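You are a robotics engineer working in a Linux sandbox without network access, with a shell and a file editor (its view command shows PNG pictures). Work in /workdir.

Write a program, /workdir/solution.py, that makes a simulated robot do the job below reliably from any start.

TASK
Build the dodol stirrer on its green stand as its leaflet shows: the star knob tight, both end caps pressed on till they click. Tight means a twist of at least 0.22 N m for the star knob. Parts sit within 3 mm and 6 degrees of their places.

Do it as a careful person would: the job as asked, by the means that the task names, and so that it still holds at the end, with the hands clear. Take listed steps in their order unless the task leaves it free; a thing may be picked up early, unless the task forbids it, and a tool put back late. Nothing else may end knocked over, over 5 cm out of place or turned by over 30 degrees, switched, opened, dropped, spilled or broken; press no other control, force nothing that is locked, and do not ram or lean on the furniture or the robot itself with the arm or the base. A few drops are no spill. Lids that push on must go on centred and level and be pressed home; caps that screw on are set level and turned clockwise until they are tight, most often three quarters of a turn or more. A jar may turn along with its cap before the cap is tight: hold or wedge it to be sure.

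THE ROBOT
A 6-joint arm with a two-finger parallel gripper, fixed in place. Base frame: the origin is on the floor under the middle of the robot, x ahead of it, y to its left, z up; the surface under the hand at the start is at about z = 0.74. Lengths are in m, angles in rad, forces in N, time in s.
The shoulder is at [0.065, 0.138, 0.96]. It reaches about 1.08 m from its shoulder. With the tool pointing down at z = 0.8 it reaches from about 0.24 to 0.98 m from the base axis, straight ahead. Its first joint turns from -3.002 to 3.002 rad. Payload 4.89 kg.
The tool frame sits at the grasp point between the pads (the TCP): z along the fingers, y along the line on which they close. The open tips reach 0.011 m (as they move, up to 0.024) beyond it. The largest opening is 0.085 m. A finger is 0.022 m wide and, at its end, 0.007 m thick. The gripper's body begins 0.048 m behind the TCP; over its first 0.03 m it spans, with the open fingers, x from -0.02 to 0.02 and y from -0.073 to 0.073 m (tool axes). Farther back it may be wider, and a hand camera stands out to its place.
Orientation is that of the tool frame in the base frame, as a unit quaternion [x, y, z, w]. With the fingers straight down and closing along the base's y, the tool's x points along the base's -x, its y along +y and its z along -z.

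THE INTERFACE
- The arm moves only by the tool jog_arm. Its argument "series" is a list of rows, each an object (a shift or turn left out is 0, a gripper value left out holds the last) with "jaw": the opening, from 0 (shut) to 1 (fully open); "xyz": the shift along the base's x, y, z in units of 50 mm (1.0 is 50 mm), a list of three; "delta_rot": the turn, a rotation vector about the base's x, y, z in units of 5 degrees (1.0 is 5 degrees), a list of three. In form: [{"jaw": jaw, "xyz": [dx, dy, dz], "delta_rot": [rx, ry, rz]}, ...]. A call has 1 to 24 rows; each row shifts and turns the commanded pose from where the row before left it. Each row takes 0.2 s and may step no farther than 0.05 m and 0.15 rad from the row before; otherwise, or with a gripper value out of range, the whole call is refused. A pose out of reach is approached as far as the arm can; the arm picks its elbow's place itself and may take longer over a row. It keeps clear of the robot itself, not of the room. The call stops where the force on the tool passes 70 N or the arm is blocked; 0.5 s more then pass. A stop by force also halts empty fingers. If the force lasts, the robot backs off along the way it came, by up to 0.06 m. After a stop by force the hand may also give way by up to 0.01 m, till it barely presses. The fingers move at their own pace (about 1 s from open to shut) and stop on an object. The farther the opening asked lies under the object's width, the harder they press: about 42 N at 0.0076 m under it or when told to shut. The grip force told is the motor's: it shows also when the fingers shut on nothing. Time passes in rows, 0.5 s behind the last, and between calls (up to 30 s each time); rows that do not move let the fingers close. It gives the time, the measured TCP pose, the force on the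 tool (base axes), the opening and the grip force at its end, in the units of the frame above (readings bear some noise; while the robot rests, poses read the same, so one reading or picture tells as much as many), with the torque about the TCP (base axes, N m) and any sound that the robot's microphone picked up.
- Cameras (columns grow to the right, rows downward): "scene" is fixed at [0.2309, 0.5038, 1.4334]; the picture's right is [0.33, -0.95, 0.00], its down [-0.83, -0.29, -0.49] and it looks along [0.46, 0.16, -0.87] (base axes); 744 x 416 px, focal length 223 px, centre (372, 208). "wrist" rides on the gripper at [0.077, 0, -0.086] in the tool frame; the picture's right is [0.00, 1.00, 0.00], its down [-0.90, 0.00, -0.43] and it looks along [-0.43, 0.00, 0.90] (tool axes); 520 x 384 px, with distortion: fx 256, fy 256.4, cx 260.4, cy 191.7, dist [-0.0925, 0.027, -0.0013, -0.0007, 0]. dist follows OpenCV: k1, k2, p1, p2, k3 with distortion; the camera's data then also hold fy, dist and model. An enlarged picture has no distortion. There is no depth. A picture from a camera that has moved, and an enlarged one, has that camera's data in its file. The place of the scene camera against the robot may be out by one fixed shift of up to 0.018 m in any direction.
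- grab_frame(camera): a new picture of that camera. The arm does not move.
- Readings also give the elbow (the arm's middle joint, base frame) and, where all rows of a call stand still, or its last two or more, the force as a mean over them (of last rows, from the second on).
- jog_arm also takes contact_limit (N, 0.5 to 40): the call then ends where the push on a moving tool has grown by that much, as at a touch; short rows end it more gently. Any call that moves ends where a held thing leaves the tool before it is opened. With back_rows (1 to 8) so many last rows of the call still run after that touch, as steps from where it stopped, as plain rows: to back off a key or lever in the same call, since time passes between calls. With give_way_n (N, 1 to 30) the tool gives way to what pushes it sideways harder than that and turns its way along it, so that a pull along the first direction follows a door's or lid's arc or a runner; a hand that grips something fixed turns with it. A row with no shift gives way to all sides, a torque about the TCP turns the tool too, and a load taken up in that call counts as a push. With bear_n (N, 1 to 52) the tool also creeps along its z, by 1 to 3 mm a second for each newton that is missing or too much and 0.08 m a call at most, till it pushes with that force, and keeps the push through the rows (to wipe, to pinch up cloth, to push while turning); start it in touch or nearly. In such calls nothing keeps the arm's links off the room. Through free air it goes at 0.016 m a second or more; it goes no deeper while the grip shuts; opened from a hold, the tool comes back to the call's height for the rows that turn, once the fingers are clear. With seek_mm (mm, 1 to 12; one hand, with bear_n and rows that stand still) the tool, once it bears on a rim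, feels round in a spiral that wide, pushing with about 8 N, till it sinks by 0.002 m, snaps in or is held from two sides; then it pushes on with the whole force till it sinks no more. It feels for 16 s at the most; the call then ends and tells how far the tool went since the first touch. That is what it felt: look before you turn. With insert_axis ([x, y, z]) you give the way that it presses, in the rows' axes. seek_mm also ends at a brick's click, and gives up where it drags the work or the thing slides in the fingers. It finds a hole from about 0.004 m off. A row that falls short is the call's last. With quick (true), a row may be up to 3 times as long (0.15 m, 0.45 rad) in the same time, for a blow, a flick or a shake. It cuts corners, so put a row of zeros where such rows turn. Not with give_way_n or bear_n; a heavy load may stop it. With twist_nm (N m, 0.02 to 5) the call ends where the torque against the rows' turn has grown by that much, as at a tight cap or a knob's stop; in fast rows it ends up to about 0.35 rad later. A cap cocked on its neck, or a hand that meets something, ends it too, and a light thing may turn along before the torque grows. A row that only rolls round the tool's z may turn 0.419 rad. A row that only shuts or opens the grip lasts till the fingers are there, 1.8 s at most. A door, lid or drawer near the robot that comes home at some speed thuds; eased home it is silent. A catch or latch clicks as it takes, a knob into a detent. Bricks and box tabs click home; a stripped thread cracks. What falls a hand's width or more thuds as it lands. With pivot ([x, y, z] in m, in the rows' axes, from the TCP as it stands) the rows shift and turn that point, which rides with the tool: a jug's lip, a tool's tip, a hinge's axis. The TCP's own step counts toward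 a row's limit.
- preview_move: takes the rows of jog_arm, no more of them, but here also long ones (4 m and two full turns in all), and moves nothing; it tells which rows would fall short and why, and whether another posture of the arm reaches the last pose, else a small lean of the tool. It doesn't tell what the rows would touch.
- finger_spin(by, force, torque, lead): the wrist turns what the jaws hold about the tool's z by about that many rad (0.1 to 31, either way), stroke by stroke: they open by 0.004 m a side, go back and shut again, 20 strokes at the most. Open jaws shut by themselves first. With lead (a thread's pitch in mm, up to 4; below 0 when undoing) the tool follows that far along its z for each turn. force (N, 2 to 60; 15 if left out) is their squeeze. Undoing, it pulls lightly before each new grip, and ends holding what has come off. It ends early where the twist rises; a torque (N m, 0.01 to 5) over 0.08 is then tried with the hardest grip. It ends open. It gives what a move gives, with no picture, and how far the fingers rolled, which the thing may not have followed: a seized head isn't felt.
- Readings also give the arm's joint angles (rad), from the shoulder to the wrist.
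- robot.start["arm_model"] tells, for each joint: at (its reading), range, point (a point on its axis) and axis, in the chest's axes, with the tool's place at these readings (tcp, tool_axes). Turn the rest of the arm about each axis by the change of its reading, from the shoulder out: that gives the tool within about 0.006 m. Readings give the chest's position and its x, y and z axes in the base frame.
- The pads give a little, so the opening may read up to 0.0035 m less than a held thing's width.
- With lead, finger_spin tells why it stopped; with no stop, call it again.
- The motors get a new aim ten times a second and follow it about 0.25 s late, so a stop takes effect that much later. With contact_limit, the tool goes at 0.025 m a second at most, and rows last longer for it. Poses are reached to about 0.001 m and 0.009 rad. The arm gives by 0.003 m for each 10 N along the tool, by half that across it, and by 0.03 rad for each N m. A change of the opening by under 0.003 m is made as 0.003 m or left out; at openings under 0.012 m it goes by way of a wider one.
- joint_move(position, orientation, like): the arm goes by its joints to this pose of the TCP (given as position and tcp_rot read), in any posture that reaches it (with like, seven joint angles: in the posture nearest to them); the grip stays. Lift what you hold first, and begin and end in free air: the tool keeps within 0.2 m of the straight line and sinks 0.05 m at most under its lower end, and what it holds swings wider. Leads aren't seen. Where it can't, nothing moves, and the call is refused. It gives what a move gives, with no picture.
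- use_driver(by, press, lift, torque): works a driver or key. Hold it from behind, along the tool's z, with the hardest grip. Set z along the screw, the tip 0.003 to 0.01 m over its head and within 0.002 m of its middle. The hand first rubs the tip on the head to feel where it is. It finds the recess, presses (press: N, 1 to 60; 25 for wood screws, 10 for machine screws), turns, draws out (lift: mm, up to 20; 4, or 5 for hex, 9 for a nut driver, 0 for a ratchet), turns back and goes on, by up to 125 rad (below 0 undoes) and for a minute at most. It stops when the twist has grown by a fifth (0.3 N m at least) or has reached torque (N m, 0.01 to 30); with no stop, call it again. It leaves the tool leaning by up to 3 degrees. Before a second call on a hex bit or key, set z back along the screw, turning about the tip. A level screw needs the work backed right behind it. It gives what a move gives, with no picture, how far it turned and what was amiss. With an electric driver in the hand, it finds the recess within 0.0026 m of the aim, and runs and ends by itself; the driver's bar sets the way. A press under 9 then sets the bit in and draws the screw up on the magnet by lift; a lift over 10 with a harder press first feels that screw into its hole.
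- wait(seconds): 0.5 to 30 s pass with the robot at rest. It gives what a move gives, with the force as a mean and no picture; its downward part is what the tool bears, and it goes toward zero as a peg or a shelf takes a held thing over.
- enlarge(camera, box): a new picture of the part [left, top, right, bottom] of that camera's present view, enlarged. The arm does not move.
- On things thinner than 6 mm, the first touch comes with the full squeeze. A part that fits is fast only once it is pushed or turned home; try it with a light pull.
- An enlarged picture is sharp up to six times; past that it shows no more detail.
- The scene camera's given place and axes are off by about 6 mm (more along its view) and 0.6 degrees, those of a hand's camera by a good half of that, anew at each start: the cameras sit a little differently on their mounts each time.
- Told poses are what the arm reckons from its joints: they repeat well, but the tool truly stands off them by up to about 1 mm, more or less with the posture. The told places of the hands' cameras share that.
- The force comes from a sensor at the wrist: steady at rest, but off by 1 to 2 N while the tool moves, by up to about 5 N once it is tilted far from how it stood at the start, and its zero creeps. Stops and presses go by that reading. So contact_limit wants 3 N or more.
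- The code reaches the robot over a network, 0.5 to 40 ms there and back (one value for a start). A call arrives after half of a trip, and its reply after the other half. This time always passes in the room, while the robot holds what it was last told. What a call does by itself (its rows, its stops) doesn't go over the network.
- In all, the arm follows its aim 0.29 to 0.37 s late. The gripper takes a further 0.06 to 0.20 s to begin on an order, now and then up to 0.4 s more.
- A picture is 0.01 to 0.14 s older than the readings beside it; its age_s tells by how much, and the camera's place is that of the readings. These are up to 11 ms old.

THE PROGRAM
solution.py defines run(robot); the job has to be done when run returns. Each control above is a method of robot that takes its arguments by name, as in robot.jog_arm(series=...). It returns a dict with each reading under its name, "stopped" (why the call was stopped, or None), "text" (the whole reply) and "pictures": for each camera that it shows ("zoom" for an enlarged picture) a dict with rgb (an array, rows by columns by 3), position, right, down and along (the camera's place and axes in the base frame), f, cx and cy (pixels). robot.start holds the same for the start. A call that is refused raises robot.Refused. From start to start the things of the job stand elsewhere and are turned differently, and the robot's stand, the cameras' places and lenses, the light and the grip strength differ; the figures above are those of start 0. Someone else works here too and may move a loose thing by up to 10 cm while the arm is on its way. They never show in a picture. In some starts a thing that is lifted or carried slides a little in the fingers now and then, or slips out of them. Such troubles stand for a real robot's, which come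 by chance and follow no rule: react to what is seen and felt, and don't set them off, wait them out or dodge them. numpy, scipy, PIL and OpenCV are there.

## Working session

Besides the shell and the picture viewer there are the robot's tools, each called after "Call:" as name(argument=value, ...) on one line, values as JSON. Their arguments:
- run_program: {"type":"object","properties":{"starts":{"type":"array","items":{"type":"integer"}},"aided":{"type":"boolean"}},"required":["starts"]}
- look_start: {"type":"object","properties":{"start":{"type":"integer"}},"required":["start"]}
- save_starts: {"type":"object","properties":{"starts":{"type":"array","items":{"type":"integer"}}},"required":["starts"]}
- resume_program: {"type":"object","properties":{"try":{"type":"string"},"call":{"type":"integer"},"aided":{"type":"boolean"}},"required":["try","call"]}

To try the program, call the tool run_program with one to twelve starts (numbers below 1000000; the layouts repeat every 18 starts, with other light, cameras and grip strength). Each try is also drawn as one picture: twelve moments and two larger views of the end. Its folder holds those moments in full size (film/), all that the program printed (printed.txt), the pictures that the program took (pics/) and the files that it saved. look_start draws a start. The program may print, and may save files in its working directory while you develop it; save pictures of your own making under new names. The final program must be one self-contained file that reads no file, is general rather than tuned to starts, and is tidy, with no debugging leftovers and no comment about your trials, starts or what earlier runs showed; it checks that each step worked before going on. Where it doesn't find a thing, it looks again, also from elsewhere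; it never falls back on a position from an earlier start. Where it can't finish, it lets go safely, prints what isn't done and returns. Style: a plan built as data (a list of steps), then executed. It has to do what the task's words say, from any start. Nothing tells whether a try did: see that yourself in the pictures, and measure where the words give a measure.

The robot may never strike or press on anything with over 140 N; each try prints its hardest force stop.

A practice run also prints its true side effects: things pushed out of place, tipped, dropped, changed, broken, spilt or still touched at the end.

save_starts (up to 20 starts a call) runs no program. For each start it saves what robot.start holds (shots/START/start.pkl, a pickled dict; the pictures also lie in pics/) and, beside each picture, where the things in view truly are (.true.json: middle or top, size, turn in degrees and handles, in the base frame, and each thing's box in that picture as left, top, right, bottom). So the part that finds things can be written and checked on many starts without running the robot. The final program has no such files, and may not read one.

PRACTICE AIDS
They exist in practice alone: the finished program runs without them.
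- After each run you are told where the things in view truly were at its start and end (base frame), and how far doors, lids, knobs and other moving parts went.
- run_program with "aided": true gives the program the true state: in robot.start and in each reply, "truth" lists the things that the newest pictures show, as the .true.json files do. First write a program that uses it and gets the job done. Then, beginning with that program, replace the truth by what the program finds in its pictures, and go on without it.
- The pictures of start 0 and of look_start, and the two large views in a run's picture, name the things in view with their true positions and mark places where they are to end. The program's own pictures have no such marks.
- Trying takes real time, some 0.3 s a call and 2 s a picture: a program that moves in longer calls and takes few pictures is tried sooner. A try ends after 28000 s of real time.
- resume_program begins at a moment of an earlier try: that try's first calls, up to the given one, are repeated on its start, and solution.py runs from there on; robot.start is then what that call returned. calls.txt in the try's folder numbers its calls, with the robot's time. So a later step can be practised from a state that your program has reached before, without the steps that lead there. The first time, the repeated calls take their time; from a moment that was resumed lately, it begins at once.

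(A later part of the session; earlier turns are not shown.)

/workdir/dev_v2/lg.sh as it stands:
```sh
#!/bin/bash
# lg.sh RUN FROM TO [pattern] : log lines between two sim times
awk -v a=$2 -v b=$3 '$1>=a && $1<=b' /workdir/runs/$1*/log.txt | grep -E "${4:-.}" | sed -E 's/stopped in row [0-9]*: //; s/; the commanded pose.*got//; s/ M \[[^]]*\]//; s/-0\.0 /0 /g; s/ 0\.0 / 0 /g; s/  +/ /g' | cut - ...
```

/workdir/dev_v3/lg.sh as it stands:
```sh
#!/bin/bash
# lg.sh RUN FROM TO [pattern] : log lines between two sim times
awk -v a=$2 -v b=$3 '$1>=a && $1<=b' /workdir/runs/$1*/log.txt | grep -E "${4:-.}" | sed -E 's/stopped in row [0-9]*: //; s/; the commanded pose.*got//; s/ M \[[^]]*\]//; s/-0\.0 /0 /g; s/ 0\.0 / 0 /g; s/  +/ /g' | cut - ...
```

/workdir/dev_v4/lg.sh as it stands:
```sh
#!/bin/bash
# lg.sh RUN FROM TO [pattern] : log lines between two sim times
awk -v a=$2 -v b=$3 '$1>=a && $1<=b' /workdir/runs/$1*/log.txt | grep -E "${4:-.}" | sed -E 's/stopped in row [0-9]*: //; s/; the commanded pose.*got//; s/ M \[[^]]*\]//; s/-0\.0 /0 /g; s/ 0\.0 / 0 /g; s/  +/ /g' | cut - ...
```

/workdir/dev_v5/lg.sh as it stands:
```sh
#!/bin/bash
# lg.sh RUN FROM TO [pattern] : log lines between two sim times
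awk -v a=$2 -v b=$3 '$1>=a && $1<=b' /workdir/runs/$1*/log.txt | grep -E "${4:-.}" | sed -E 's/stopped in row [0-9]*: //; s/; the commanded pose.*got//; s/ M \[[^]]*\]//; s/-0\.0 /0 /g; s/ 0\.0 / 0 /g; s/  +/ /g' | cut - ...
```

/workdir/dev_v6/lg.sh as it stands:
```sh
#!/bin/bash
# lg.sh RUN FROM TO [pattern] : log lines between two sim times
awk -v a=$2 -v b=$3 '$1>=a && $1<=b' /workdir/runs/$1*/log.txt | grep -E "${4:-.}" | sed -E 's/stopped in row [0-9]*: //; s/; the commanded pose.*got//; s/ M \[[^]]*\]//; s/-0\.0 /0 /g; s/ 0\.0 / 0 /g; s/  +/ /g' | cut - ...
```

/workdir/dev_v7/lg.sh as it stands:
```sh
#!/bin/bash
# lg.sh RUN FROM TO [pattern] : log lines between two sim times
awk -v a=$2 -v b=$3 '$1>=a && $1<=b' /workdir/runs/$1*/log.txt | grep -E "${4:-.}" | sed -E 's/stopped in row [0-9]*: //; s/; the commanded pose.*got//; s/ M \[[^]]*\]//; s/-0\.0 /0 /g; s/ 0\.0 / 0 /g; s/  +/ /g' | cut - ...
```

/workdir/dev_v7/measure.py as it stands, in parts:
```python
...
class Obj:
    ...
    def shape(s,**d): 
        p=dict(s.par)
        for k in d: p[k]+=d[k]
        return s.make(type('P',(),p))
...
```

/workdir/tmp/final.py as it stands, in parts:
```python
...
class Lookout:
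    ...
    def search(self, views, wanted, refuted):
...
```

```bash
cd /workdir; t=$(grep "verify crank" runs/019_start185/log.txt | awk '{print $1}' | tail -1); dev/lg.sh 019_start185 $((t-30)) $((t+2)) 2>/dev/null || ./lg.sh 019_start185 $((t-30)) $((t+2)); grep -n -A1 "" runs/019_start185/replies.txt | awk -v t=$t '/time_s|t = |time/ {print}' | head -0; python - <<E
import re
L=open('/workdir/runs/019_start185/replies.txt').read().split('\n')
for i in range(0,len(L)-1,2):
    m=re.search(r'time_s: ([0-9.]+)',L[i+1])
    if m and $t-16<float(m.group(1))<$t+1: print(L[i]); print(L[i+1][:420])
E
```

```text
 783 verify small gear 0.79 (-0.1 0 -0.5 | 0 0.1 2.0) #152
 783 parent small gear 0.76 (-0.3 0 0 | 0 0 -0.2) #153
 783 parent small gear 0.77 (-0.1 0 0 | 0 0 -0.0) #154
 783 pick crank 1.2 w 26.9 slant 0 to <60.5 1.0 174.0 h-75.2 t0.0> True
 786 observe crank 0.8 0.82 1.3 #155
 786 now <305.6 -108.0 8.0 h-135.1 t0.0> level 
 787 observe crank 0.8 0.82 0.56 #156
 787 now <305.4 -108.0 8.0 h-135.1 t0.0> level 
 790 down False [-0.28 0.18 0.11]
 792 shut 26.9 24.7 F [0.6 0.2 0.1] w 26.9
 794 hold crank 0.64 (-0.1 0.3 -0.1 | -0.1 0.1 -0.1) or 0.68 (0.2 0.3 -0.8 | -0.1 0.2 -0.2) 26.9 #157
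 797 hold crank 0.74 (0.0 0.1 -0.1 | -0.1 0 -0.1) or 0.76 (0.3 0.1 -0.6 | -0.1 0.1 -0.1) 26.9 #158
 799 hold crank 0.75 (0.1 0 -0.1 | 0 0.1 -0.1) or 0.78 (0.4 0.1 -0.7 | 0 0.1 -0.1) 26.9 #159
 803 lower False [0.038 0.62 -0.069] F [0.1 0.5 2.4] w 26.9
 803 home -0.19
 810 verify crank 0.66 (0.5 -0.7 0.6 | -0.1 0 -6.9) #160
 810 parent crank 0.6 (0.5 -0.7 0 | 0 0 0.1) #161
 810 pick yellow end cap 0.82 w 18.0 slant 0 to <-0.8 0.4 152.0 h0.0 t0.0> True
jog_arm {'series': 11}
   time_s: 797.0 | position: [0.6817, 0.0243, 0.9989] | tcp_rot: [-0.129, 0.992, -0.002, 0.002] | wrist_force: [-0.1, 0.1, -1.0] | torque: [0.01, -0.05, 0.02] | grip_width: 0.0269 | grip_force: 24.7 | joint angles: [-0.178, 0.323, 0.0, 1.567, 1.892, 1.573, -0.436] | elbow: [0.194, -0.017, 1.363] | joints allow a turn about the tool's z of: [3.491, -2.618] | chest position: [0.0, 0.0001, 0.9602] | chest axes: [[1.0, 0
jog_arm {'series': 2}
   time_s: 798.3 | position: [0.6814, 0.0231, 0.9845] | tcp_rot: [-0.124, 0.992, -0.001, 0.002] | wrist_force: [0.0, 0.1, -0.3] | torque: [0.02, -0.01, 0.02] | grip_width: 0.0269 | grip_force: 24.8 | joint angles: [-0.18, 0.332, 0.0, 1.592, 1.929, 1.571, -0.429] | elbow: [0.1979, -0.018, 1.3618] | joints allow a turn about the tool's z of: [3.491, -2.618] | chest position: [0.0, 0.0001, 0.9602] | chest axes: [[1.0, 0
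jog_arm {'series': 4}
   time_s: 799.7 | position: [0.6814, 0.023, 0.9847] | tcp_rot: [-0.124, 0.992, -0.001, 0.002] | wrist_force: [0.0, 0.1, -0.1] | mean force: [0.03, 0.07, -0.23] | torque: [0.02, 0.0, 0.02] | grip_width: 0.0269 | grip_force: 24.2 | joint angles: [-0.18, 0.332, 0.0, 1.592, 1.927, 1.571, -0.429] | elbow: [0.1979, -0.018, 1.3618] | joints allow a turn about the tool's z of: [3.491, -2.618] | chest position: [0.0, 0.0001,
jog_arm {'series': 2, 'contact_limit': 10}
   time_s: 801.3 | position: [0.6815, 0.0231, 0.9675] | tcp_rot: [-0.129, 0.992, -0.001, 0.002] | wrist_force: [0.2, 0.3, -0.5] | torque: [-0.04, 0.0, 0.03] | grip_width: 0.0269 | grip_force: 25.1 | joint angles: [-0.18, 0.347, 0.0, 1.618, 1.969, 1.571, -0.438] | elbow: [0.2031, -0.019, 1.3601] | joints allow a turn about the tool's z of: [3.491, -2.618] | chest position: [0.0, 0.0001, 0.9602] | chest axes: [[1.0, 0.
jog_arm {'series': 10, 'contact_limit': 7}
   time_s: 803.9 | position: [0.682, 0.0244, 0.9399] | tcp_rot: [-0.124, 0.992, -0.002, 0.002] | wrist_force: [0.1, 0.5, 2.4] | torque: [-0.04, 0.0, 0.03] | grip_width: 0.0269 | grip_force: 24.9 | joint angles: [-0.178, 0.375, 0.0, 1.656, 2.035, 1.571, -0.428] | elbow: [0.214, -0.0209, 1.3549] | joints allow a turn about the tool's z of: [3.491, -2.618] | chest position: [-0.0001, 0.0001, 0.9602] | chest axes: [[1.0,
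jog_arm {'series': 4}
   time_s: 805.4 | position: [0.682, 0.0245, 0.9399] | tcp_rot: [-0.124, 0.992, -0.002, 0.002] | wrist_force: [0.0, 0.2, 2.5] | mean force: [0.07, 0.37, 2.52] | torque: [0.0, -0.01, 0.02] | grip_width: 0.0269 | grip_force: 24.8 | joint angles: [-0.178, 0.375, 0.0, 1.656, 2.035, 1.573, -0.428] | elbow: [0.214, -0.0209, 1.3549] | joints allow a turn about the tool's z of: [3.491, -2.618] | chest position: [-0.0001, 0.0
jog_arm {'series': 4}
   time_s: 806.8 | position: [0.682, 0.0245, 0.9399] | tcp_rot: [-0.124, 0.992, -0.001, 0.002] | wrist_force: [0.2, 0.0, 0.1] | mean force: [0.28, 0.26, 0.15] | torque: [0.02, -0.01, 0.02] | grip_width: 0.0269 | grip_force: 24.7 | joint angles: [-0.178, 0.375, 0.0, 1.655, 2.035, 1.571, -0.428] | elbow: [0.214, -0.0209, 1.3549] | joints allow a turn about the tool's z of: [3.491, -2.618] | chest position: [0.0, 0.0001
jog_arm {'series': 1}
   time_s: 808.5 | position: [0.682, 0.0245, 0.9399] | tcp_rot: [-0.124, 0.992, -0.001, 0.002] | wrist_force: [0.3, 0.3, -0.2] | mean force: [0.27, 0.26, -0.09] | torque: [-0.03, 0.03, 0.03] | grip_width: 0.0348 | grip_force: 0.0 | joint angles: [-0.178, 0.375, 0.0, 1.655, 2.035, 1.571, -0.428] | elbow: [0.214, -0.0209, 1.3549] | joints allow a turn about the tool's z of: [3.491, -2.618] | chest position: [0.0, 0.000
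jog_arm {'series': 6}
   time_s: 810.4 | position: [0.6817, 0.0244, 1.0002] | tcp_rot: [-0.124, 0.992, -0.001, 0.002] | wrist_force: [0.2, 0.2, -0.8] | torque: [-0.01, 0.02, -0.02] | grip_width: 0.0348 | grip_force: 0.0 | joint angles: [-0.178, 0.321, 0.0, 1.566, 1.89, 1.571, -0.428] | elbow: [0.193, -0.017, 1.363] | joints allow a turn about the tool's z of: [3.491, -2.618] | chest position: [0.0, 0.0001, 0.9602] | chest axes: [[1.0, 0.0
```

```bash
cd /workdir; python - <<'E'
import cv2,numpy as np
ims=[]
for n in (157,159,160,161):
    im=cv2.imread(f'runs/019_start185/dbg/{n}.jpg'); s=min(640/im.shape[1],480/im.shape[0]); im=cv2.resize(im,None,fx=s,fy=s,interpolation=cv2.INTER_AREA)
    c=np.zeros((480,640,3),np.uint8); c[:im.shape[0],:im.shape[1]]=im; ims.append(c)
cv2.imwrite('tmp/s.png',np.vstack([np.hstack(ims[:2]),np.hstack(ims[2:])]))
E
grep -n "CRANK" dev/p2_parts.py dev/p7_grips.py; sed -n '/^CRANK/,/^$/p' dev/p2_parts.py | head -30
```

```text
dev/p2_parts.py:129:ARM, KNOB, BUSH, LARGE, SMALL, CRANK = make_arm(), make_knob(), make_bush(), make_large_gear(), make_small_gear(), make_crank()
dev/p7_grips.py:40:    CRANK: across((0, 0, 7), 26.9, (12, 20), [90], (0, 3, 5.5)) + across((28, 0, 4), 17.8, (6, 20), [90], (0.5, 2.7, 6), 1.5)
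```

View /workdir/tmp/s.png

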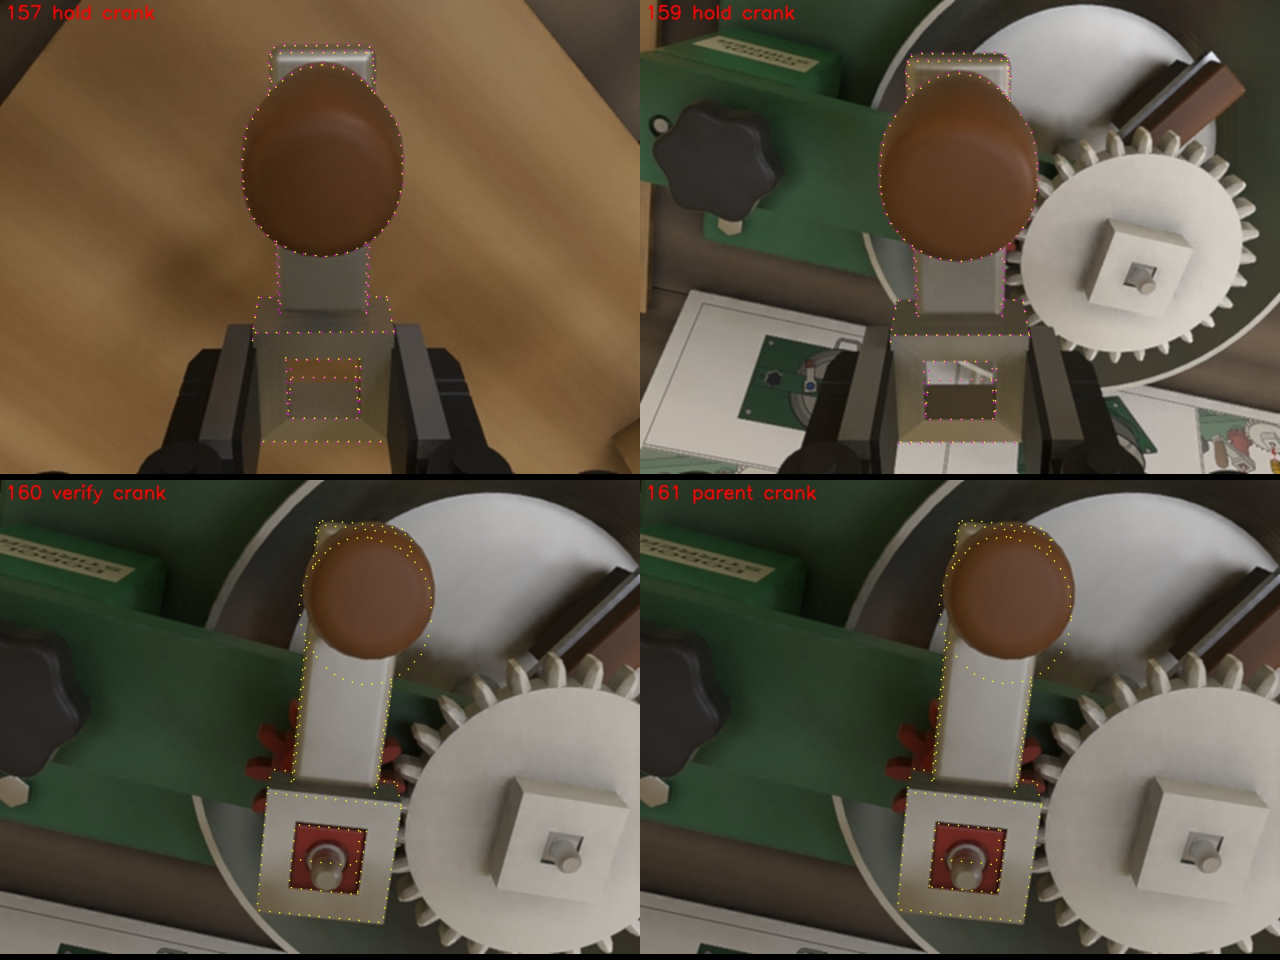

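```bash
cd /workdir; cat dev/p7_grips.py
```

```text
from p6_motion import *  # DEV


# ---------------------------------------------------------------- choosing grips

def across(middle, width, face, headings, depths, cost=0.0, asides=(0,)):
    """Pinches whose closing line is level when the thing stands upright.

    `face` is the height and breadth of what the pads touch (no breadth: a round side). The fingertips pass its middle by
    one of the depths, the pads being set aside by one of the asides. Sizes are in mm, headings in degrees.
    """
    return [(np.array(middle), bearing(h * DEG), -EZ, width, face, depths, asides, cost) for h in headings]


def endways(middle, width, face, depths, cost, asides=(0,)):
    """A pinch whose closing line is the thing's axis."""
    return [(np.array(middle), EZ, EX, width, face, depths, asides, cost)]


JAW_CLEARANCE = 8 * MM
ASIDES = (0, -3.5, 3.5, -7, 7)
CAP_PINCHES = across((0, 0, 7.5), 18, (12, 0), [0], (-0.3, 1, 3, 5.5), 0, ASIDES) + endways((0, 0, 8), 16, (14, 14), (3, 7), 2)
PINCHES = {
    PAN: across((0, 0, 20), 10, (22, 0), range(0, 180, 15), (7, 12)),
    SHAFT: across((0, 0, 101), 12, (24, 0), range(0, 360, 15), (5, 10))
    + across((0, 0, 67), 12, (30, 0), range(0, 360, 15), (5, 10), 0.3) + across((0, 0, 106), 12, (18, 0), range(0, 360, 15), (4,), 1)
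    + across((0, 0, 16), 22, (26, 0), range(0, 360, 15), (7,), 2),
    PADDLE: across((0, 0, 56), 16, (14, 20), [90], (3, 6)) + across((0, 0, 56), 50, (14, 14), [0], (1, 3.5, 6, 9), 0.6, ASIDES)
    + across((0, 0, 36), 42, (20, 4), [0], (1, 2.5, 4, 6), 1.5, ASIDES) + endways((0, 5.5, 56), 16, (16, 4), (1.7,), 2)
    + [pinch for x in (-21, 21) for pinch in endways((x, 5.5, 56), 16, (7, 5), (0.9, 1.4), 2.5, (-5, 0, 5))],
    ARM: [pinch for x, cost in ((87, 0), (98, 0.3), (110, 1), (33, 2))
          for pinch in across((x, 0, 6.5), 44, (12, 20), [90], (0, 2.5, 5), cost)]
    + across((AXLE_X, 0, 64), 8, (24, 0), range(0, 180, 30), (13,), 3) + endways((100, 0, 6.5), 13, (20, 20), (12,), 3),
    KNOB: across((0, 0, 20), 39, (10, 12), [0, 30], (1, 4, 7), 0, ASIDES) + endways((0, 0, 13.5), 27, (16, 16), (4, 8), 2),
    BUSH: across((0, 0, 18), 31.6, (9, 0), [0], (1.5, 4, 7), 0, ASIDES) + across((0, 0, 6.5), 21, (10, 0), [0], (0, 2, 4), 1, ASIDES)
    + endways((0, 0, 11.5), 23, (16, 16), (4, 8), 2),
    LARGE: across((0, 0, 16), 26.9, (11, 20), [0], (0, 2.5, 4.6)) + endways((30, 0, 5), 10, (14, 14), (7,), 3),
    SMALL: across((0, 0, 51), 14.1, (13, 13), [0], (2.5, 5.4)) + across((0, 0, 33), 24, (20, 0), range(0, 90, 15), (4, 10), 0.2)
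    + across((0, 0, 5.7), 41, (8, 4), [0, 30, 60], (4,), 3),
    CRANK: across((0, 0, 7), 26.9, (12, 20), [90], (0, 3, 5.5)) + across((28, 0, 4), 17.8, (6, 20), [90], (0.5, 2.7, 6), 1.5)
    + across((54.2, 0, 36), 20.6, (16, 0), range(0, 180, 30), (0.5, 4, 9), 3),
    YELLOW: CAP_PINCHES, BLUE: CAP_PINCHES,
}


class Grip:
    """A way to hold a kind: the tool's pose in the thing's frame, the width between the pads and what speaks against it."""

    def __init__(self, kind, T, width, cost):
        self.kind, self.T, self.width, self.cost = kind, T, width, cost
        self.slant = np.arccos(np.clip(-T[2, 2], -1, 1))

    def clear(self, opening, way=None):
        """Whether the hand keeps off the thing, also while it is drawn back along a way given in the thing's frame."""
        points = self.kind.shape.cloud(max(1.5 * MM, self.kind.shape.radius / 30))
        backs = [np.zeros(3)] if way is None else np.arange(3 * MM, min(2 * self.kind.shape.radius, 0.08), 4 * MM)[:, None] * way
        return not any(Hand.at(opening).touches(apply(inv(moved(self.T, back)), points), 0.7 * MM) for back in backs)

    def fits(self):
        return self.clear(self.width + 3 * MM) and self.clear(self.width + 9 * MM)


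@functools.cache
def grips(kind):
    """All the grips of a kind. The less of their face the pads cover, the more a grip costs."""
    found = []
    grid = np.stack(np.meshgrid(*[np.linspace(-0.5, 0.5, 9)] * 2), -1).reshape(-1, 2)
    for middle, axis, down, width, face, depths, asides, cost in PINCHES[kind]:
        touched = (grid * face) @ [down, np.cross(axis, down)]
        angles = np.arange(-24, 24) * 7.5 * DEG if kind.fold or down[2] else [0]
        signs = (1,) if kind.fold % 2 == 0 and down[2] and kind is not SHAFT else (1, -1)
        for angle, sign, depth, aside in itertools.product(angles, signs, depths, asides):
            y, z = sign * axis, rot(angle * axis) @ down
            x = np.cross(y, z)
            inside = np.minimum(depth - touched @ z, 11 - np.abs(touched @ x - aside))
            share = np.clip(inside / 2.5, 0, 1).mean()
            if share > 0.25:
                T = pose(np.array([x, y, z]).T, (middle + aside * x + depth * z) * MM - tip_reach(width * MM) * z)
                found.append(Grip(kind, T, width * MM, cost + 4 * (1 - share) ** 2 + 0.06 * abs(aside)))
    return found


@functools.cache
def grip_table(kind):
    return [np.array([getattr(grip, name) for grip in grips(kind)]) for name in ('T', 'width', 'slant', 'cost')]


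def twins(kind, T):
    """The poses that put a thing in the same place. The shaft's square tells its three arms apart."""
    if kind.fold == 0 and tilt(T) > 2 * DEG:
        T = T @ spin(np.arctan2(T[2, 1], T[2, 0]))
    count = 1 if kind is SHAFT else kind.fold or 24
    return [T @ spin(2 * np.pi * k / count) for k in range(count)]


def way_out(tool):
    """The steepest direction in which the pads slide off what they hold."""
    return unit(EZ - tool[2, 1] * tool[:3, 1])


def awkwardness(rise):
    """What speaks against a hand whose axes rise by so much: leaning fingers, and one finger lower than the other."""
    lean, slope = np.arccos(np.clip(-rise[..., 2], -1, 1)), np.abs(rise[..., 1])
    return np.where((lean < 70 * DEG) & (slope < 0.65), 0.5 * (lean / (45 * DEG)) ** 2 + 2 * slope ** 2, np.inf)


def jaw_room(space, tool, width):
    """How wide to open round a thing at a tool pose, narrowly where room is short: (cost, opening)."""
    best = np.inf, width + JAW_CLEARANCE
    shut = space.hand_gap(tool, width)
    poses = [tool] if abs(tool[2, 1]) < 0.05 else [tool, moved(tool, 25 * MM * way_out(tool))]
    for clearance, cost in ((JAW_CLEARANCE, 0), (JAW_CLEARANCE / 2, 1.5)):
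        if shut >= 1 and cost + 2.5 / shut < best[0]:
            gap = min(shut, *(space.hand_gap(T, width + clearance) for T in poses))
            best = min(best, (cost + 2.5 / gap if gap >= 1 else np.inf, width + clearance))
    return best


def strain(space, tool, width):
    """What speaks against closing or opening the hand at a pose; infinite where it can't be done."""
    cost = awkwardness(tool[2, :3])
    if cost < np.inf:
        cost = cost + jaw_room(space, tool, width)[0]
    if cost == np.inf:
        return np.inf
    low, high = space.arm.joints(tool), space.arm.joints(moved(tool, 0.09 * EZ))
    room = 0 if low is None or high is None else min(space.arm_gap(low), space.arm_gap(high))
    if room < 4:
        return np.inf
    cost += sum(4 for T in space.room.mishaps if np.linalg.norm((T - tool)[:3, 3]) < 8 * MM and T[:3, 2] @ tool[:3, 2] > 0.96)
    return cost + 4 / room - 0.5 + 0.004 * low[5] ** 4 + 0.1 / high[2] ** 2


class Place:
    """A pose in which a thing may be taken or left, with what each grip costs there.

    The thing may be let go above it by `drop`; `slant_cost` speaks against grips that are not along its axis.
    `entry` is the depth of the opening that it has to go down there.
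    """

    def __init__(self, kind, T, space, cost=0.0, drop=0.0, slant_cost=0.0, entry=0.0):
        self.kind, self.T, self.space, self.step = kind, T, space, None
        self.cost, self.drop, self.slant_cost, self.entry = cost, drop, slant_cost, entry
        self.twins = np.array(twins(kind, moved(T, drop * EZ)))
        self.known = {}

    def bounds(self):
        """The least that each grip can cost with each twin, judged by the hand's lean and its outermost points alone."""
        poses, widths, slants, _ = grip_table(self.kind)
        rise = np.einsum('tj,gjk->gtk', self.twins[:, 2, :3], poses[:, :3, :3])
        bounds = awkwardness(rise) + self.slant_cost * (slants[:, None] / (45 * DEG)) ** 2
        for width in np.unique(widths):
            g, t = np.nonzero(np.isfinite(bounds) & (widths == width)[:, None])
            tools = self.twins[t] @ poses[g]
            points = Hand.at(width).extremes @ tools[:, :3, :3].transpose(0, 2, 1) + tools[:, None, :3, 3]
            sunk = (points[..., 2] < self.space.ground(points) + 0.5 * MM).any(1)
            bounds[g[sunk], t[sunk]] = np.inf
        return bounds

    def hold(self, number):
        """The cost of a grip here, and the twin of the thing's pose that it goes with."""
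        if number not in self.known:
            self.known[number] = self.best_twin(grips(self.kind)[number], self.twins[np.isfinite(self.bounds[number])])
        return self.known[number]

    def best_twin(self, grip, poses):
        for cost, k in sorted((strain(self.space, T @ grip.T, grip.width), k) for k, T in enumerate(poses)):
            back = poses[k][:3, :3].T @ way_out(poses[k] @ grip.T)
            if cost < np.inf and grip.clear(grip.width + JAW_CLEARANCE, back):
                return cost + self.slant_cost * (grip.slant / (45 * DEG)) ** 2, poses[k]
        return np.inf, None


def hop(start, end, limit=np.inf):
    """The cheapest grip that serves at two places: (cost, number of the grip). A poor grip counts double for fitting."""
    best = limit, None
    if limit > end.cost:
        own, last = grip_table(start.kind)[3] * (2 if end.step else 1) + end.cost, end.bounds.min(1)
        least = own + start.bounds.min(1) + last
        for number in np.argsort(least):
            if least[number] + 0.3 >= best[0]:
                break
            if grips(start.kind)[number].fits and own[number] + start.hold(number)[0] + last[number] < best[0]:
                best = min(best, (own[number] + start.hold(number)[0] + end.hold(number)[0], number), key=lambda option: option[0])
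    return (np.inf, None) if best[1] is None else best


def ease(thing, space):
    """The cost of the best grip on a thing where it lies."""
    place = Place(thing.kind, thing.T, space)
    return hop(place, place)[0]


def fingertip_poses(thing):
    """Poses in which the shut fingertips, leaning in various ways, rest on a thing over its centre of weight."""
    alone, tips = Space(Room(thing, []), [thing]), Hand.at(0.0).tip_points
    spot = apply(thing.T, thing.kind.weight_at)
    for azimuth, lean, roll in itertools.product(range(0, 360, 30), (0, 15, 30, 40, 48, 56), (0, 90, -90)):
        R = tool_facing(azimuth * DEG, lean * DEG) @ spin(roll * DEG)[:3, :3]
        points = tips @ R.T
        place = spot - points[points[:, 2] < points[:, 2].min() + 0.5 * MM].mean(0)
        yield pose(R, place + (alone.ground(points + place) - (points + place)[:, 2]).max() * EZ)


def way_to_drag(thing, space):
    """How to slide a low thing to where it can be gripped: (the hand's pose on it, the shift), or None."""
    points = apply(thing.T, thing.kind.shape.cloud())
    tools = [(strain(space, T, 0.0), T) for T in fingertip_poses(thing) if T[2, 3] < TABLE_Z + 0.07]
    tools = sorted((tool for tool in tools if tool[0] < np.inf), key=lambda tool: tool[0])[:8]
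    best = np.inf, None
    for length, azimuth in itertools.product((0.02, 0.04, 0.06), range(0, 360, 30)) if tools else ():
        way = length * bearing(azimuth * DEG)
        on_table = apply(inv(space.room.frame), thing.middle + way)[1] > space.room.front
        if on_table and all(space.gap(points + share * way, -1.5) >= 1 for share in (0.35, 0.7, 1)):
            cost = 40 * length + ease(Thing(thing.kind, moved(thing.T, way)), space)
            for there, T in tools if cost < best[0] else ():
                further = max(strain(space, moved(T, share * way), 0.0) for share in (0.5, 1))
                best = min(best, (cost + there + further, (T, way)), key=lambda option: option[0])
    return best[1]


def low_pinches(thing, frame):
    """Poses in which the fingers, low and leaning along a frame's x, have a thing between their tips: (cost, pose, width)."""
    points = apply(inv(frame) @ thing.T, thing.kind.shape.cloud(1.5 * MM))
    flanks = np.array([points[np.abs(points[:, 1] - end) < 0.5 * MM].mean(0) for end in (points[:, 1].min(), points[:, 1].max())])
    width, floor = np.ptp(points[:, 1]), max(flanks[:, 2].min() - 8 * MM, points[:, 2].min() + 1.5 * MM)
    if width + JAW_CLEARANCE < FULL_OPENING:
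        for lean, roll, past in itertools.product((45, 52, 60, 67), (0, 180), (10, 7, 4, 2)):
            R = tool_facing(0, lean * DEG) @ spin(roll * DEG)[:3, :3]
            tips = Hand.at(width).tip_points @ R.T
            place = flanks[:, 0].max() + past * MM - tips[:, 0].max(), flanks[:, 1].mean(), floor - tips[:, 2].min()
            yield 40 / (past + 4) + 0.15 * np.ptp(flanks[:, 0]) / MM, frame @ pose(R, place), width


def way_to_pull(thing, space):
    """How to draw a thing off a wall or from under the pan's rim: (the hand's pose at it, its width, the shift), or None."""
    room, cloud, options = space.room, apply(thing.T, thing.kind.shape.cloud()), []
    pans = [pan for pan in room.all(PAN) if pan is not thing]
    below = Space(room, room.but(thing, *pans), space.arm)
    for azimuth, length in itertools.product(range(0, 360, 15), (0.035, 0.06)):
        frame = room.frame @ spin(azimuth * DEG)
        way = -length * frame[:3, 0]
        on_table = apply(inv(room.frame), thing.middle + way)[1] > room.front
        if on_table and space.gap(cloud + way, -1.5) >= 1 and below.gap(cloud + way / 2, -1.5, WALL_GAP) >= 1:
            for cost, T, width in low_pinches(thing, frame):
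                for around, share in ((below, 0), (below, 0.5), (space, 1)):
                    cost += strain(around, moved(T, share * way), width) / 2 if cost < np.inf else 0
                options.append((cost, T, width, way))
    best, ease_after = (np.inf, None), functools.cache(lambda way: ease(Thing(thing.kind, moved(thing.T, way)), space))
    for cost, T, width, way in sorted(options, key=lambda option: option[0]):
        passes = lambda other: Grip(other.kind, inv(other.T) @ T, width, 0).clear(width + JAW_CLEARANCE, unit(way) @ other.T[:3, :3])
        if cost + 1 < best[0] and space.admits_arm(T) and all(map(passes, [thing, *pans])):
            best = min(best, (cost + ease_after(tuple(way)) / 2, (T, width, way)), key=lambda option: option[0])
    return best[1]


def free_spots(space, room, radius, count):
    """Places on the bare table with the most room round them and within easy reach."""
    points = table_grid(room.frame, (-0.45, room.side - 0.02), (room.front, 0.1))
    bare = np.pad(space.ground(points) < TABLE_Z + 0.5 * MM, 1)
    around = 3 * MM * cv2.distanceTransform(bare.astype(np.uint8), cv2.DIST_L2, 5)[1:-1, 1:-1]
    reach = np.linalg.norm((points - space.arm.base)[..., :2], axis=-1)
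    merit = np.minimum(around - radius, 0.09) - 0.3 * np.maximum(np.abs(reach - 0.58) - 0.08, 0)
    merit -= 0.04 * np.linalg.norm(points - room.frame[:3, 3], axis=-1)
    merit[around < radius + 15 * MM] = -np.inf
    spots = []
    while len(spots) < count and merit.max() > -np.inf:
        spots.append(points.reshape(-1, 3)[merit.argmax()])
        merit[np.linalg.norm(points - spots[-1], axis=-1) < 0.15] = -np.inf
    return spots


def steadiness(kind, R):
    """How far a kind that rests in an attitude may be tipped before it falls over."""
    points = (kind.shape.corners - kind.weight_at) @ R.T
    feet = points[points[:, 2] < points[:, 2].min() + 0.3 * MM, :2]
    return np.arctan2(-ConvexHull(feet, qhull_options='QJ').equations[:, 2].max(), -points[:, 2].min())


def lying_attitudes(kind, now):
    """The ways in which a kind may be laid down, the more upright first: the steady ones and the one nearest to a pose."""
    rolls = [spin(a)[:3, :3] for a in np.linspace(0, 2 * np.pi, kind.fold or 24, endpoint=False)]
    likeness_to_now = lambda R: now[2, :3] @ R[2]
    ways = [max((R @ roll for roll in rolls), key=likeness_to_now) for R in rests(kind)]
    nearest = max(ways, key=likeness_to_now)
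    return [R for R in ways[1:] if R is nearest or steadiness(kind, R) > 4.5 * DEG and R[2, 2] > -0.7]


def resting_places(kind, space, spots, R):
    """Places where a thing may wait on the table in an attitude."""
    places, lying = [], R[2, 2] < 0.99
    drops = (0,) if kind not in (YELLOW, BLUE, KNOB, BUSH) else (0, 3) if lying else (0, 3, 6)
    count = 8 if lying else 1 if kind.fold in (0, 6) else 4
    period = 2 * np.pi / (1 if lying or kind is SHAFT else kind.fold or 1)
    for (rank, spot), k, drop in itertools.product(enumerate(spots), range(count), drops):
        turn = spin(k * period / count)[:3, :3] @ R
        T = pose(turn, spot - turn @ kind.shape.middle)
        T[2, 3] += TABLE_Z - apply(T, kind.shape.corners)[:, 2].min()
        places.append(Place(kind, T, space, 0.2 * rank + (0.6 if lying else 0.15) * drop, drop * MM))
    return places


def way_to(start, goals, stages, toll):
    """The first hop on the cheapest way to one of the goals: (cost, number of the grip, place).

    `stages` makes the lists of places to change grip at, the better sort first; each change costs the toll. A way that
    leads from a better sort to a worse one is taken only if there is no other.
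    """
    def cheapest(place, ends, limit=np.inf):
        best = np.inf, None, None
        for end, further in ends:
            cost, number = hop(place, end, min(limit, best[0]) - further)
            best = min(best, (cost + further, number, end), key=lambda option: option[0])
        return best

    ends, stages = [(goal, 0.0) for goal in goals], [functools.cache(stage) for stage in stages]
    best = cheapest(start, ends)
    for rank, stage in enumerate(stages + stages[:-1] if goals and hop(start, start)[1] is not None else ()):
        if best[0] > ((rank + 1) * (toll + 1) if rank < len(stages) else 1000):
            onward = [(place, toll + cheapest(place, ends, best[0] - toll)[0]) for place in stage()]
            onward = sorted((end for end in onward if end[1] < np.inf), key=lambda end: end[1])
            best = min(best, cheapest(start, onward, best[0]), key=lambda option: option[0])
            ends = ends + onward[:6]
    return best
```

```bash
cd /workdir; cat dev/res1.py; cat dev/edit.py; grep -n "def tool_facing" -A6 dev/*.py | head -12; sed -n '/^def make_crank/,/^$/p' dev/p2_parts.py; awk '$2>809 && $2<812' runs/019_start185/calls.txt; sed -n '/^class Driver/,$p' dev/p6_motion.py
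```

```text
import sys
sys.path.insert(0, '/workdir/dev')
from rs import *
import p8_survey, p9_work


def run(robot):
    w = restore('021_start220', 'trouble4')
    d = w.driver
    d.robot, d.reply, w.lookout.ready, w.room.side = robot, robot.start, True, 0.5752
    def note(*a, **k):
        if a[0] in ('pull', 'shut', 'pick', 'TROUBLE', 'confirm', 'verify'):
            print(round(d.reply['time_s']), *[L(w, x.T) if isinstance(x, Thing) else L(w, x) if getattr(x, 'shape', 0) == (4, 4) else np.round(x, 1) if isinstance(x, (float, np.ndarray)) else x for x in a], d.force.round(0) if k.get('reading') else '')
    p8_survey.note = p9_work.note = note
    for step in w.plan[-2:-1]:
        w.persist(step, 3)
    print('done')
def sub(f,a,b):
    s=open(f).read(); assert s.count(a)==1,(f,s.count(a),a); open(f,'w').write(s.replace(a,b))
def cut(f,a,b,new):
    """replaces from the start of a up to the start of b"""
    s=open(f).read(); assert s.count(a)==1,(f,s.count(a),a); i=s.index(a); j=s.index(b,i+1) if b else len(s); open(f,'w').write(s[:i]+new+s[j:])
dev/p6_motion.py:242:def tool_facing(azimuth, pitch):
dev/p6_motion.py-243-    """The tool's axes when its camera side faces away from an azimuth and its fingers are raised towards it."""
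dev/p6_motion.py-244-    y = bearing(azimuth + np.pi / 2)
dev/p6_motion.py-245-    z = np.sin(pitch) * bearing(azimuth) - np.cos(pitch) * EZ
dev/p6_motion.py-246-    return np.array([np.cross(y, z), y, z]).T
dev/p6_motion.py-247-
dev/p6_motion.py-248-
def make_crank():
    grip = lathe([(7.4, 7.5), (9.2, 19), (10.4, 35.5), (9.1, 46.3), (6.8, 48), (0, 48)], 16, at=shift(54.2), crease=80 * DEG)
    return Kind('crank', 'brown', 1, [grip], [
        tube(rectangle(14.5, 14.5), rectangle(26.9, 26.9), 0, 13.6), block(52, 17.8, 0, 7.5, 1.5, at=shift(38))], weight_at=(27, 0, 9))

488 810.4 s jog_arm
489 810.4 s enlarge
class Driver:
    """The robot's controls in terms of poses."""
    STEP, TURN = 0.045, 0.13
    GIVE = np.array([0.15, 0.15, 0.3]) * MM     # for each newton along the tool's axes

    def __init__(self, robot):
        self.robot = robot
        self.arm = Arm(robot.start)
        self.reply = robot.start
        self.sounds = []
        self.cameras = {'wrist': Camera(), 'scene': Camera(0.3)}
        self.lenses = robot.start['pictures']
        self.scene = View(self.lenses['scene'], self.cameras['scene'])
        self.camera_in_hand = inv(self.tool) @ View(self.lenses['wrist'], None).told

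    @property
    def tool(self):
        return pose(Rotation.from_quat(self.reply['tcp_rot']).as_matrix(), self.reply['position'])

    @property
    def joints(self):
        return np.delete(self.reply['joint angles'], 2)

    @property
    def width(self):
        return self.reply['grip_width']

    @property
    def force(self):
        return np.array(self.reply.get('mean force', self.reply['wrist_force']))

    def ask(self, control, **arguments):
        try:
            return getattr(self.robot, control)(**arguments)
        except self.robot.Refused as refusal:
            raise Trouble(f'the robot refused a call ({refusal})')

    def call(self, control, **arguments):
        """Uses a control that moves the robot; gives the reason if it was stopped."""
        self.reply = self.ask(control, **arguments)
        self.sounds += re.findall(r'\w+', str(self.reply.get('heard', '')))
        if 'left the tool' in (self.reply['stopped'] or ''):
            raise Trouble('a part slipped in the fingers')
        if 'leant on' in self.reply['text']:
            self.arm.padding = min(self.arm.padding + 6 * MM, 18 * MM)
            self.reply = self.ask('jog_arm', series=[{'xyz': [0, 0, 0.2]}] * 3)
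            raise Trouble('the arm touched something')
        return self.reply['stopped']

    def follow(self, poses, opening=None, **options):
        """Goes through the poses, a row for each; gives the reason if it was stopped."""
        poses = [self.tool, *poses]
        rows = [{'xyz': ((B[:3, 3] - A[:3, 3]) / 0.05).tolist(), 'delta_rot': (rotvec(B @ inv(A)) / (5 * DEG)).tolist()}
                for A, B in zip(poses, poses[1:])]
        if opening is not None:
            rows[0]['jaw'] = float(np.clip(opening / FULL_OPENING, 0, 1))
        for k in range(0, len(rows), 24):
            stopped = self.call('jog_arm', series=rows[k:k + 24], **options)
            if stopped:
                return stopped
        return None

    def line(self, A, B, step=STEP):
        count = int(max(np.linalg.norm(B[:3, 3] - A[:3, 3]) / step, angle_between(A, B) / self.TURN * self.STEP / step)) + 1
        return [between(A, B, k / count) for k in range(1, count + 1)]

    def straight(self, T, step=STEP, **options):
        return self.follow(self.line(self.tool, T, step), **options)

    def set_jaws(self, opening):
        self.follow([self.tool], opening)

    def feel(self, by=np.zeros(3)):
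        """Shifts the hand's aim a little and gives the force at rest there."""
        self.follow([moved(self.tool, by)] * 4)
        return self.force

    def bear(self, poses, push):
        """Goes through the poses while pushing straight down."""
        return self.follow(poses, bear_n=push, insert_axis=[0, 0, -1])

    def relax(self, free):
        """Yields to the force on the tool till it reads as it did in free air."""
        push = self.force - free
        for _ in range(3):
            if np.linalg.norm(push) < 2:
                break
            axes = self.tool[:3, :3]
            push = self.feel(0.85 * axes @ (self.GIVE * (push @ axes))) - free

    def sweep(self, corners):
        """Joint angles along a path through the corners, no more than a row apart."""
        path = []
        for a, b in zip(corners, corners[1:]):
            fine = [self.arm.tool_pose(q) for q in np.linspace(a, b, 5)]
            rows = max(max(np.linalg.norm(B[:3, 3] - A[:3, 3]) / self.STEP, angle_between(A, B) / self.TURN)
                       for A, B in zip(fine, fine[1:]))
            path += list(np.linspace(a, b, int(4 * rows) + 2)[1:]) if rows > 1e-3 else []
        return path

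    def route(self, goal, gap):
        """A path of joint angles that keeps the best margin; `gap` tells the margin at a set of angles.

        It may begin and end with a rise, and in between it may draw the arm in and swing it aside.
        """
        start = self.joints
        raised = lambda q: [q] + [high for high in (self.arm.raised(q, rise) for rise in (0.08, 0.17)) if high is not None]
        drawn_in = lambda q, s: q + s * np.r_[0, np.array([-0.2, 1.75, 1.55, np.pi / 2]) - q[1:5], 0]
        ways = []
        for A, B in itertools.product(raised(start), raised(goal)):
            ways += [[start, A, drawn_in(A, a), drawn_in(B, b), B, goal] for a, b in itertools.product((0, 0.3, 1), repeat=2)]
            ways += [[start, A, *(drawn_in(q, 1) + turn * np.eye(6)[0] for q in (A, B)), B, goal] for turn in (0.3, 0.6)]
        ways.sort(key=lambda way: np.abs(np.diff(way, axis=0) * [1, 1, 1, 0.4, 0.4, 0.3]).max(1).sum())
        gap_at = functools.cache(lambda q: gap(np.array(q)))

        @functools.cache
        def least(a, b, ends):
            """The smallest margin on a leg; near the given ends, which may be tight themselves, less counts as enough."""
            path = self.sweep([np.array(a), np.array(b)])
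            checks = path + [(p + q) / 2 for p, q in zip([np.array(a)] + path, path)]
            margin = 12
            for q in checks[::-1]:
                there = gap_at(tuple(q))
                if there < min(gap_at(end) + slope * np.abs(q - end).max() for end, slope in ends) - 1:
                    margin = min(margin, there)
                if margin < 3:
                    break
            return margin

        for wanted in (11, 3):
            for way in ways:
                q = [tuple(corner) for corner in way]
                ends = [((q[0], 0),), *[((q[1], 100), (q[4], 100))] * 3, ((q[5], 0),)]
                if all(least(a, b, near) >= wanted for a, b, near in zip(q, q[1:], ends)):
                    return self.sweep(way)
        return None

    def travel(self, T, space, load=None, opening=None):
        """Goes to a pose in free air, if there is a way; `load` holds the points of a held thing in the tool frame."""
        def gap(q):
            tool = self.arm.tool_pose(q)
            gaps = [space.arm_gap(q), *(space.hand_gap(tool, o, 10) for o in openings)]
            return min(gaps if load is None else gaps + [space.gap(apply(tool, load), 10)])

        openings = {self.width} if opening is None else {self.width, opening}
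        goal = self.arm.joints(T, 0.0)
        path = None if goal is None else self.route(goal, gap)
        if path is None:
            return False
        poses = [self.arm.tool_pose(q) for q in path[:-1]] + [T]
        poses = [B for A, C in zip([self.tool] + poses, poses) for B in self.line(A, C, 1.08 * self.STEP)]
        stopped = self.follow(poses, opening)
        if stopped:
            raise Trouble(stopped)
        return True

    def eye(self, camera, tool=None):
        if camera == 'scene':
            return self.scene
        lens = self.lenses[camera]
        told = (self.tool if tool is None else tool) @ self.camera_in_hand
        return Eye(told, lens['f'], *lens['rgb'].shape[1::-1], (lens['cx'], lens['cy']), self.cameras[camera])

    def hand_in_view(self):
        """The gripper's faces in the frame of the hand's camera."""
        return apply(inv(self.camera_in_hand @ self.cameras['wrist'].mount), Hand.at(max(self.width, 0)).faces)

    def enlarge(self, camera, box):
        picture = self.ask('enlarge', camera=camera, box=[int(round(edge)) for edge in box])['pictures']['zoom']
        return self._view(camera, picture)

    def _view(self, camera, picture):
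        view = View(picture, self.cameras[camera])
        if camera == 'wrist':
            view.tool = view.told @ inv(self.camera_in_hand)
            self.reply = dict(self.reply, position=view.tool[:3, 3], tcp_rot=Rotation.from_matrix(view.tool[:3, :3]).as_quat())
            view.hidden = self.hand_in_view()
        else:
            view.hidden = apply(inv(view.camera), self.arm.faces(self.joints, max(self.width, 0)))
        return view

    def close_up(self, camera, points):
        """An enlarged picture that takes in the points, as far as the camera sees them."""
        eye = self.eye(camera)
        size = np.array([eye.width, eye.height])
        pixels = np.clip(eye.project(points), 0, size)
        low, high = pixels.min(0), pixels.max(0)
        span = size * np.clip(((high - low) / size).max(), 1 / 6, 1)
        corner = np.clip((low + high - span) / 2, 0, size - span)
        return self.enlarge(camera, np.r_[corner, corner + span])

    def panorama(self, camera, box, zoom):
        """One sharp picture of a large part of a camera's view, joined from enlarged ones."""
        eye = self.eye(camera)
        size = np.array([eye.width, eye.height])
        low, high, span = np.maximum(box[:2], 0), np.minimum(box[2:], size), size / zoom
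        high = np.maximum(high, np.minimum(low + span, size))
        low = np.minimum(low, high - span)
        counts = np.ceil((high - low - 5) / (span - 5) - 0.01).astype(int)
        corners = itertools.product(*(np.linspace(low[k], high[k] - span[k], counts[k]) for k in (0, 1)))
        tiles = [self.enlarge(camera, np.r_[corner, corner + span]) for corner in corners]
        return self._view(camera, joined(tiles))


def joined(tiles):
    """One picture from overlapping ones of the same camera, evened out in brightness."""
    f = np.mean([tile.f for tile in tiles])
    size = np.array([tiles[0].width, tiles[0].height])
    first = np.min([-tile.centre * f / tile.f for tile in tiles], 0)
    extent = tuple((np.max([(size - tile.centre) * f / tile.f for tile in tiles], 0) - first).astype(int))
    feather = cv2.distanceTransform(np.pad(np.ones(size[::-1] - 2, np.uint8), 1), cv2.DIST_L1, 3)
    total, weight = np.zeros((*extent[::-1], 3), np.float32), np.zeros(extent[::-1], np.float32)
    for tile in tiles:
        warp = np.c_[f / tile.f * np.eye(2), -first - tile.centre * f / tile.f]
        share, rgb = cv2.warpAffine(feather, warp, extent), cv2.warpAffine(tile.rgb, warp, extent).astype(np.float32)
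        both = (share > 1) & (weight > 1)
        if both.sum() > 200:
            rgb *= np.median(total[both] / weight[both, None] / (rgb[both] + 0.5), axis=0)
        total += share[..., None] * rgb
        weight += share
    columns = np.flatnonzero((weight > 0).mean(0) > 0.85)[2:-2]
    rows = np.flatnonzero((weight[:, columns] > 0).mean(1) > 0.98)
    rgb = (total / np.maximum(weight, 1e-6)[..., None])[rows[0]:rows[-1], columns[0]:columns[-1]]
    right, down, along, position = tiles[0].told[:3].T
    return {'rgb': np.clip(rgb, 0, 255).astype(np.uint8), 'f': f, 'cx': 0.5 - first[0] - columns[0], 'cy': 0.5 - first[1] - rows[0],
            'right': right, 'down': down, 'along': along, 'position': position}


def tool_facing(azimuth, pitch):
    """The tool's axes when its camera side faces away from an azimuth and its fingers are raised towards it."""
    y = bearing(azimuth + np.pi / 2)
    z = np.sin(pitch) * bearing(azimuth) - np.cos(pitch) * EZ
    return np.array([np.cross(y, z), y, z]).T


def viewpoint(target, distance, azimuth, pitch, above_axis=14 * DEG):
    """The tool pose from which the hand's camera has a target in the part of its picture that the fingers leave free."""
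    R = tool_facing(azimuth, pitch)
    ray = R @ CAMERA[:3, :3] @ [0, -np.sin(above_axis), np.cos(above_axis)]
    return pose(R, target - distance * ray - R @ CAMERA[:3, 3])
```

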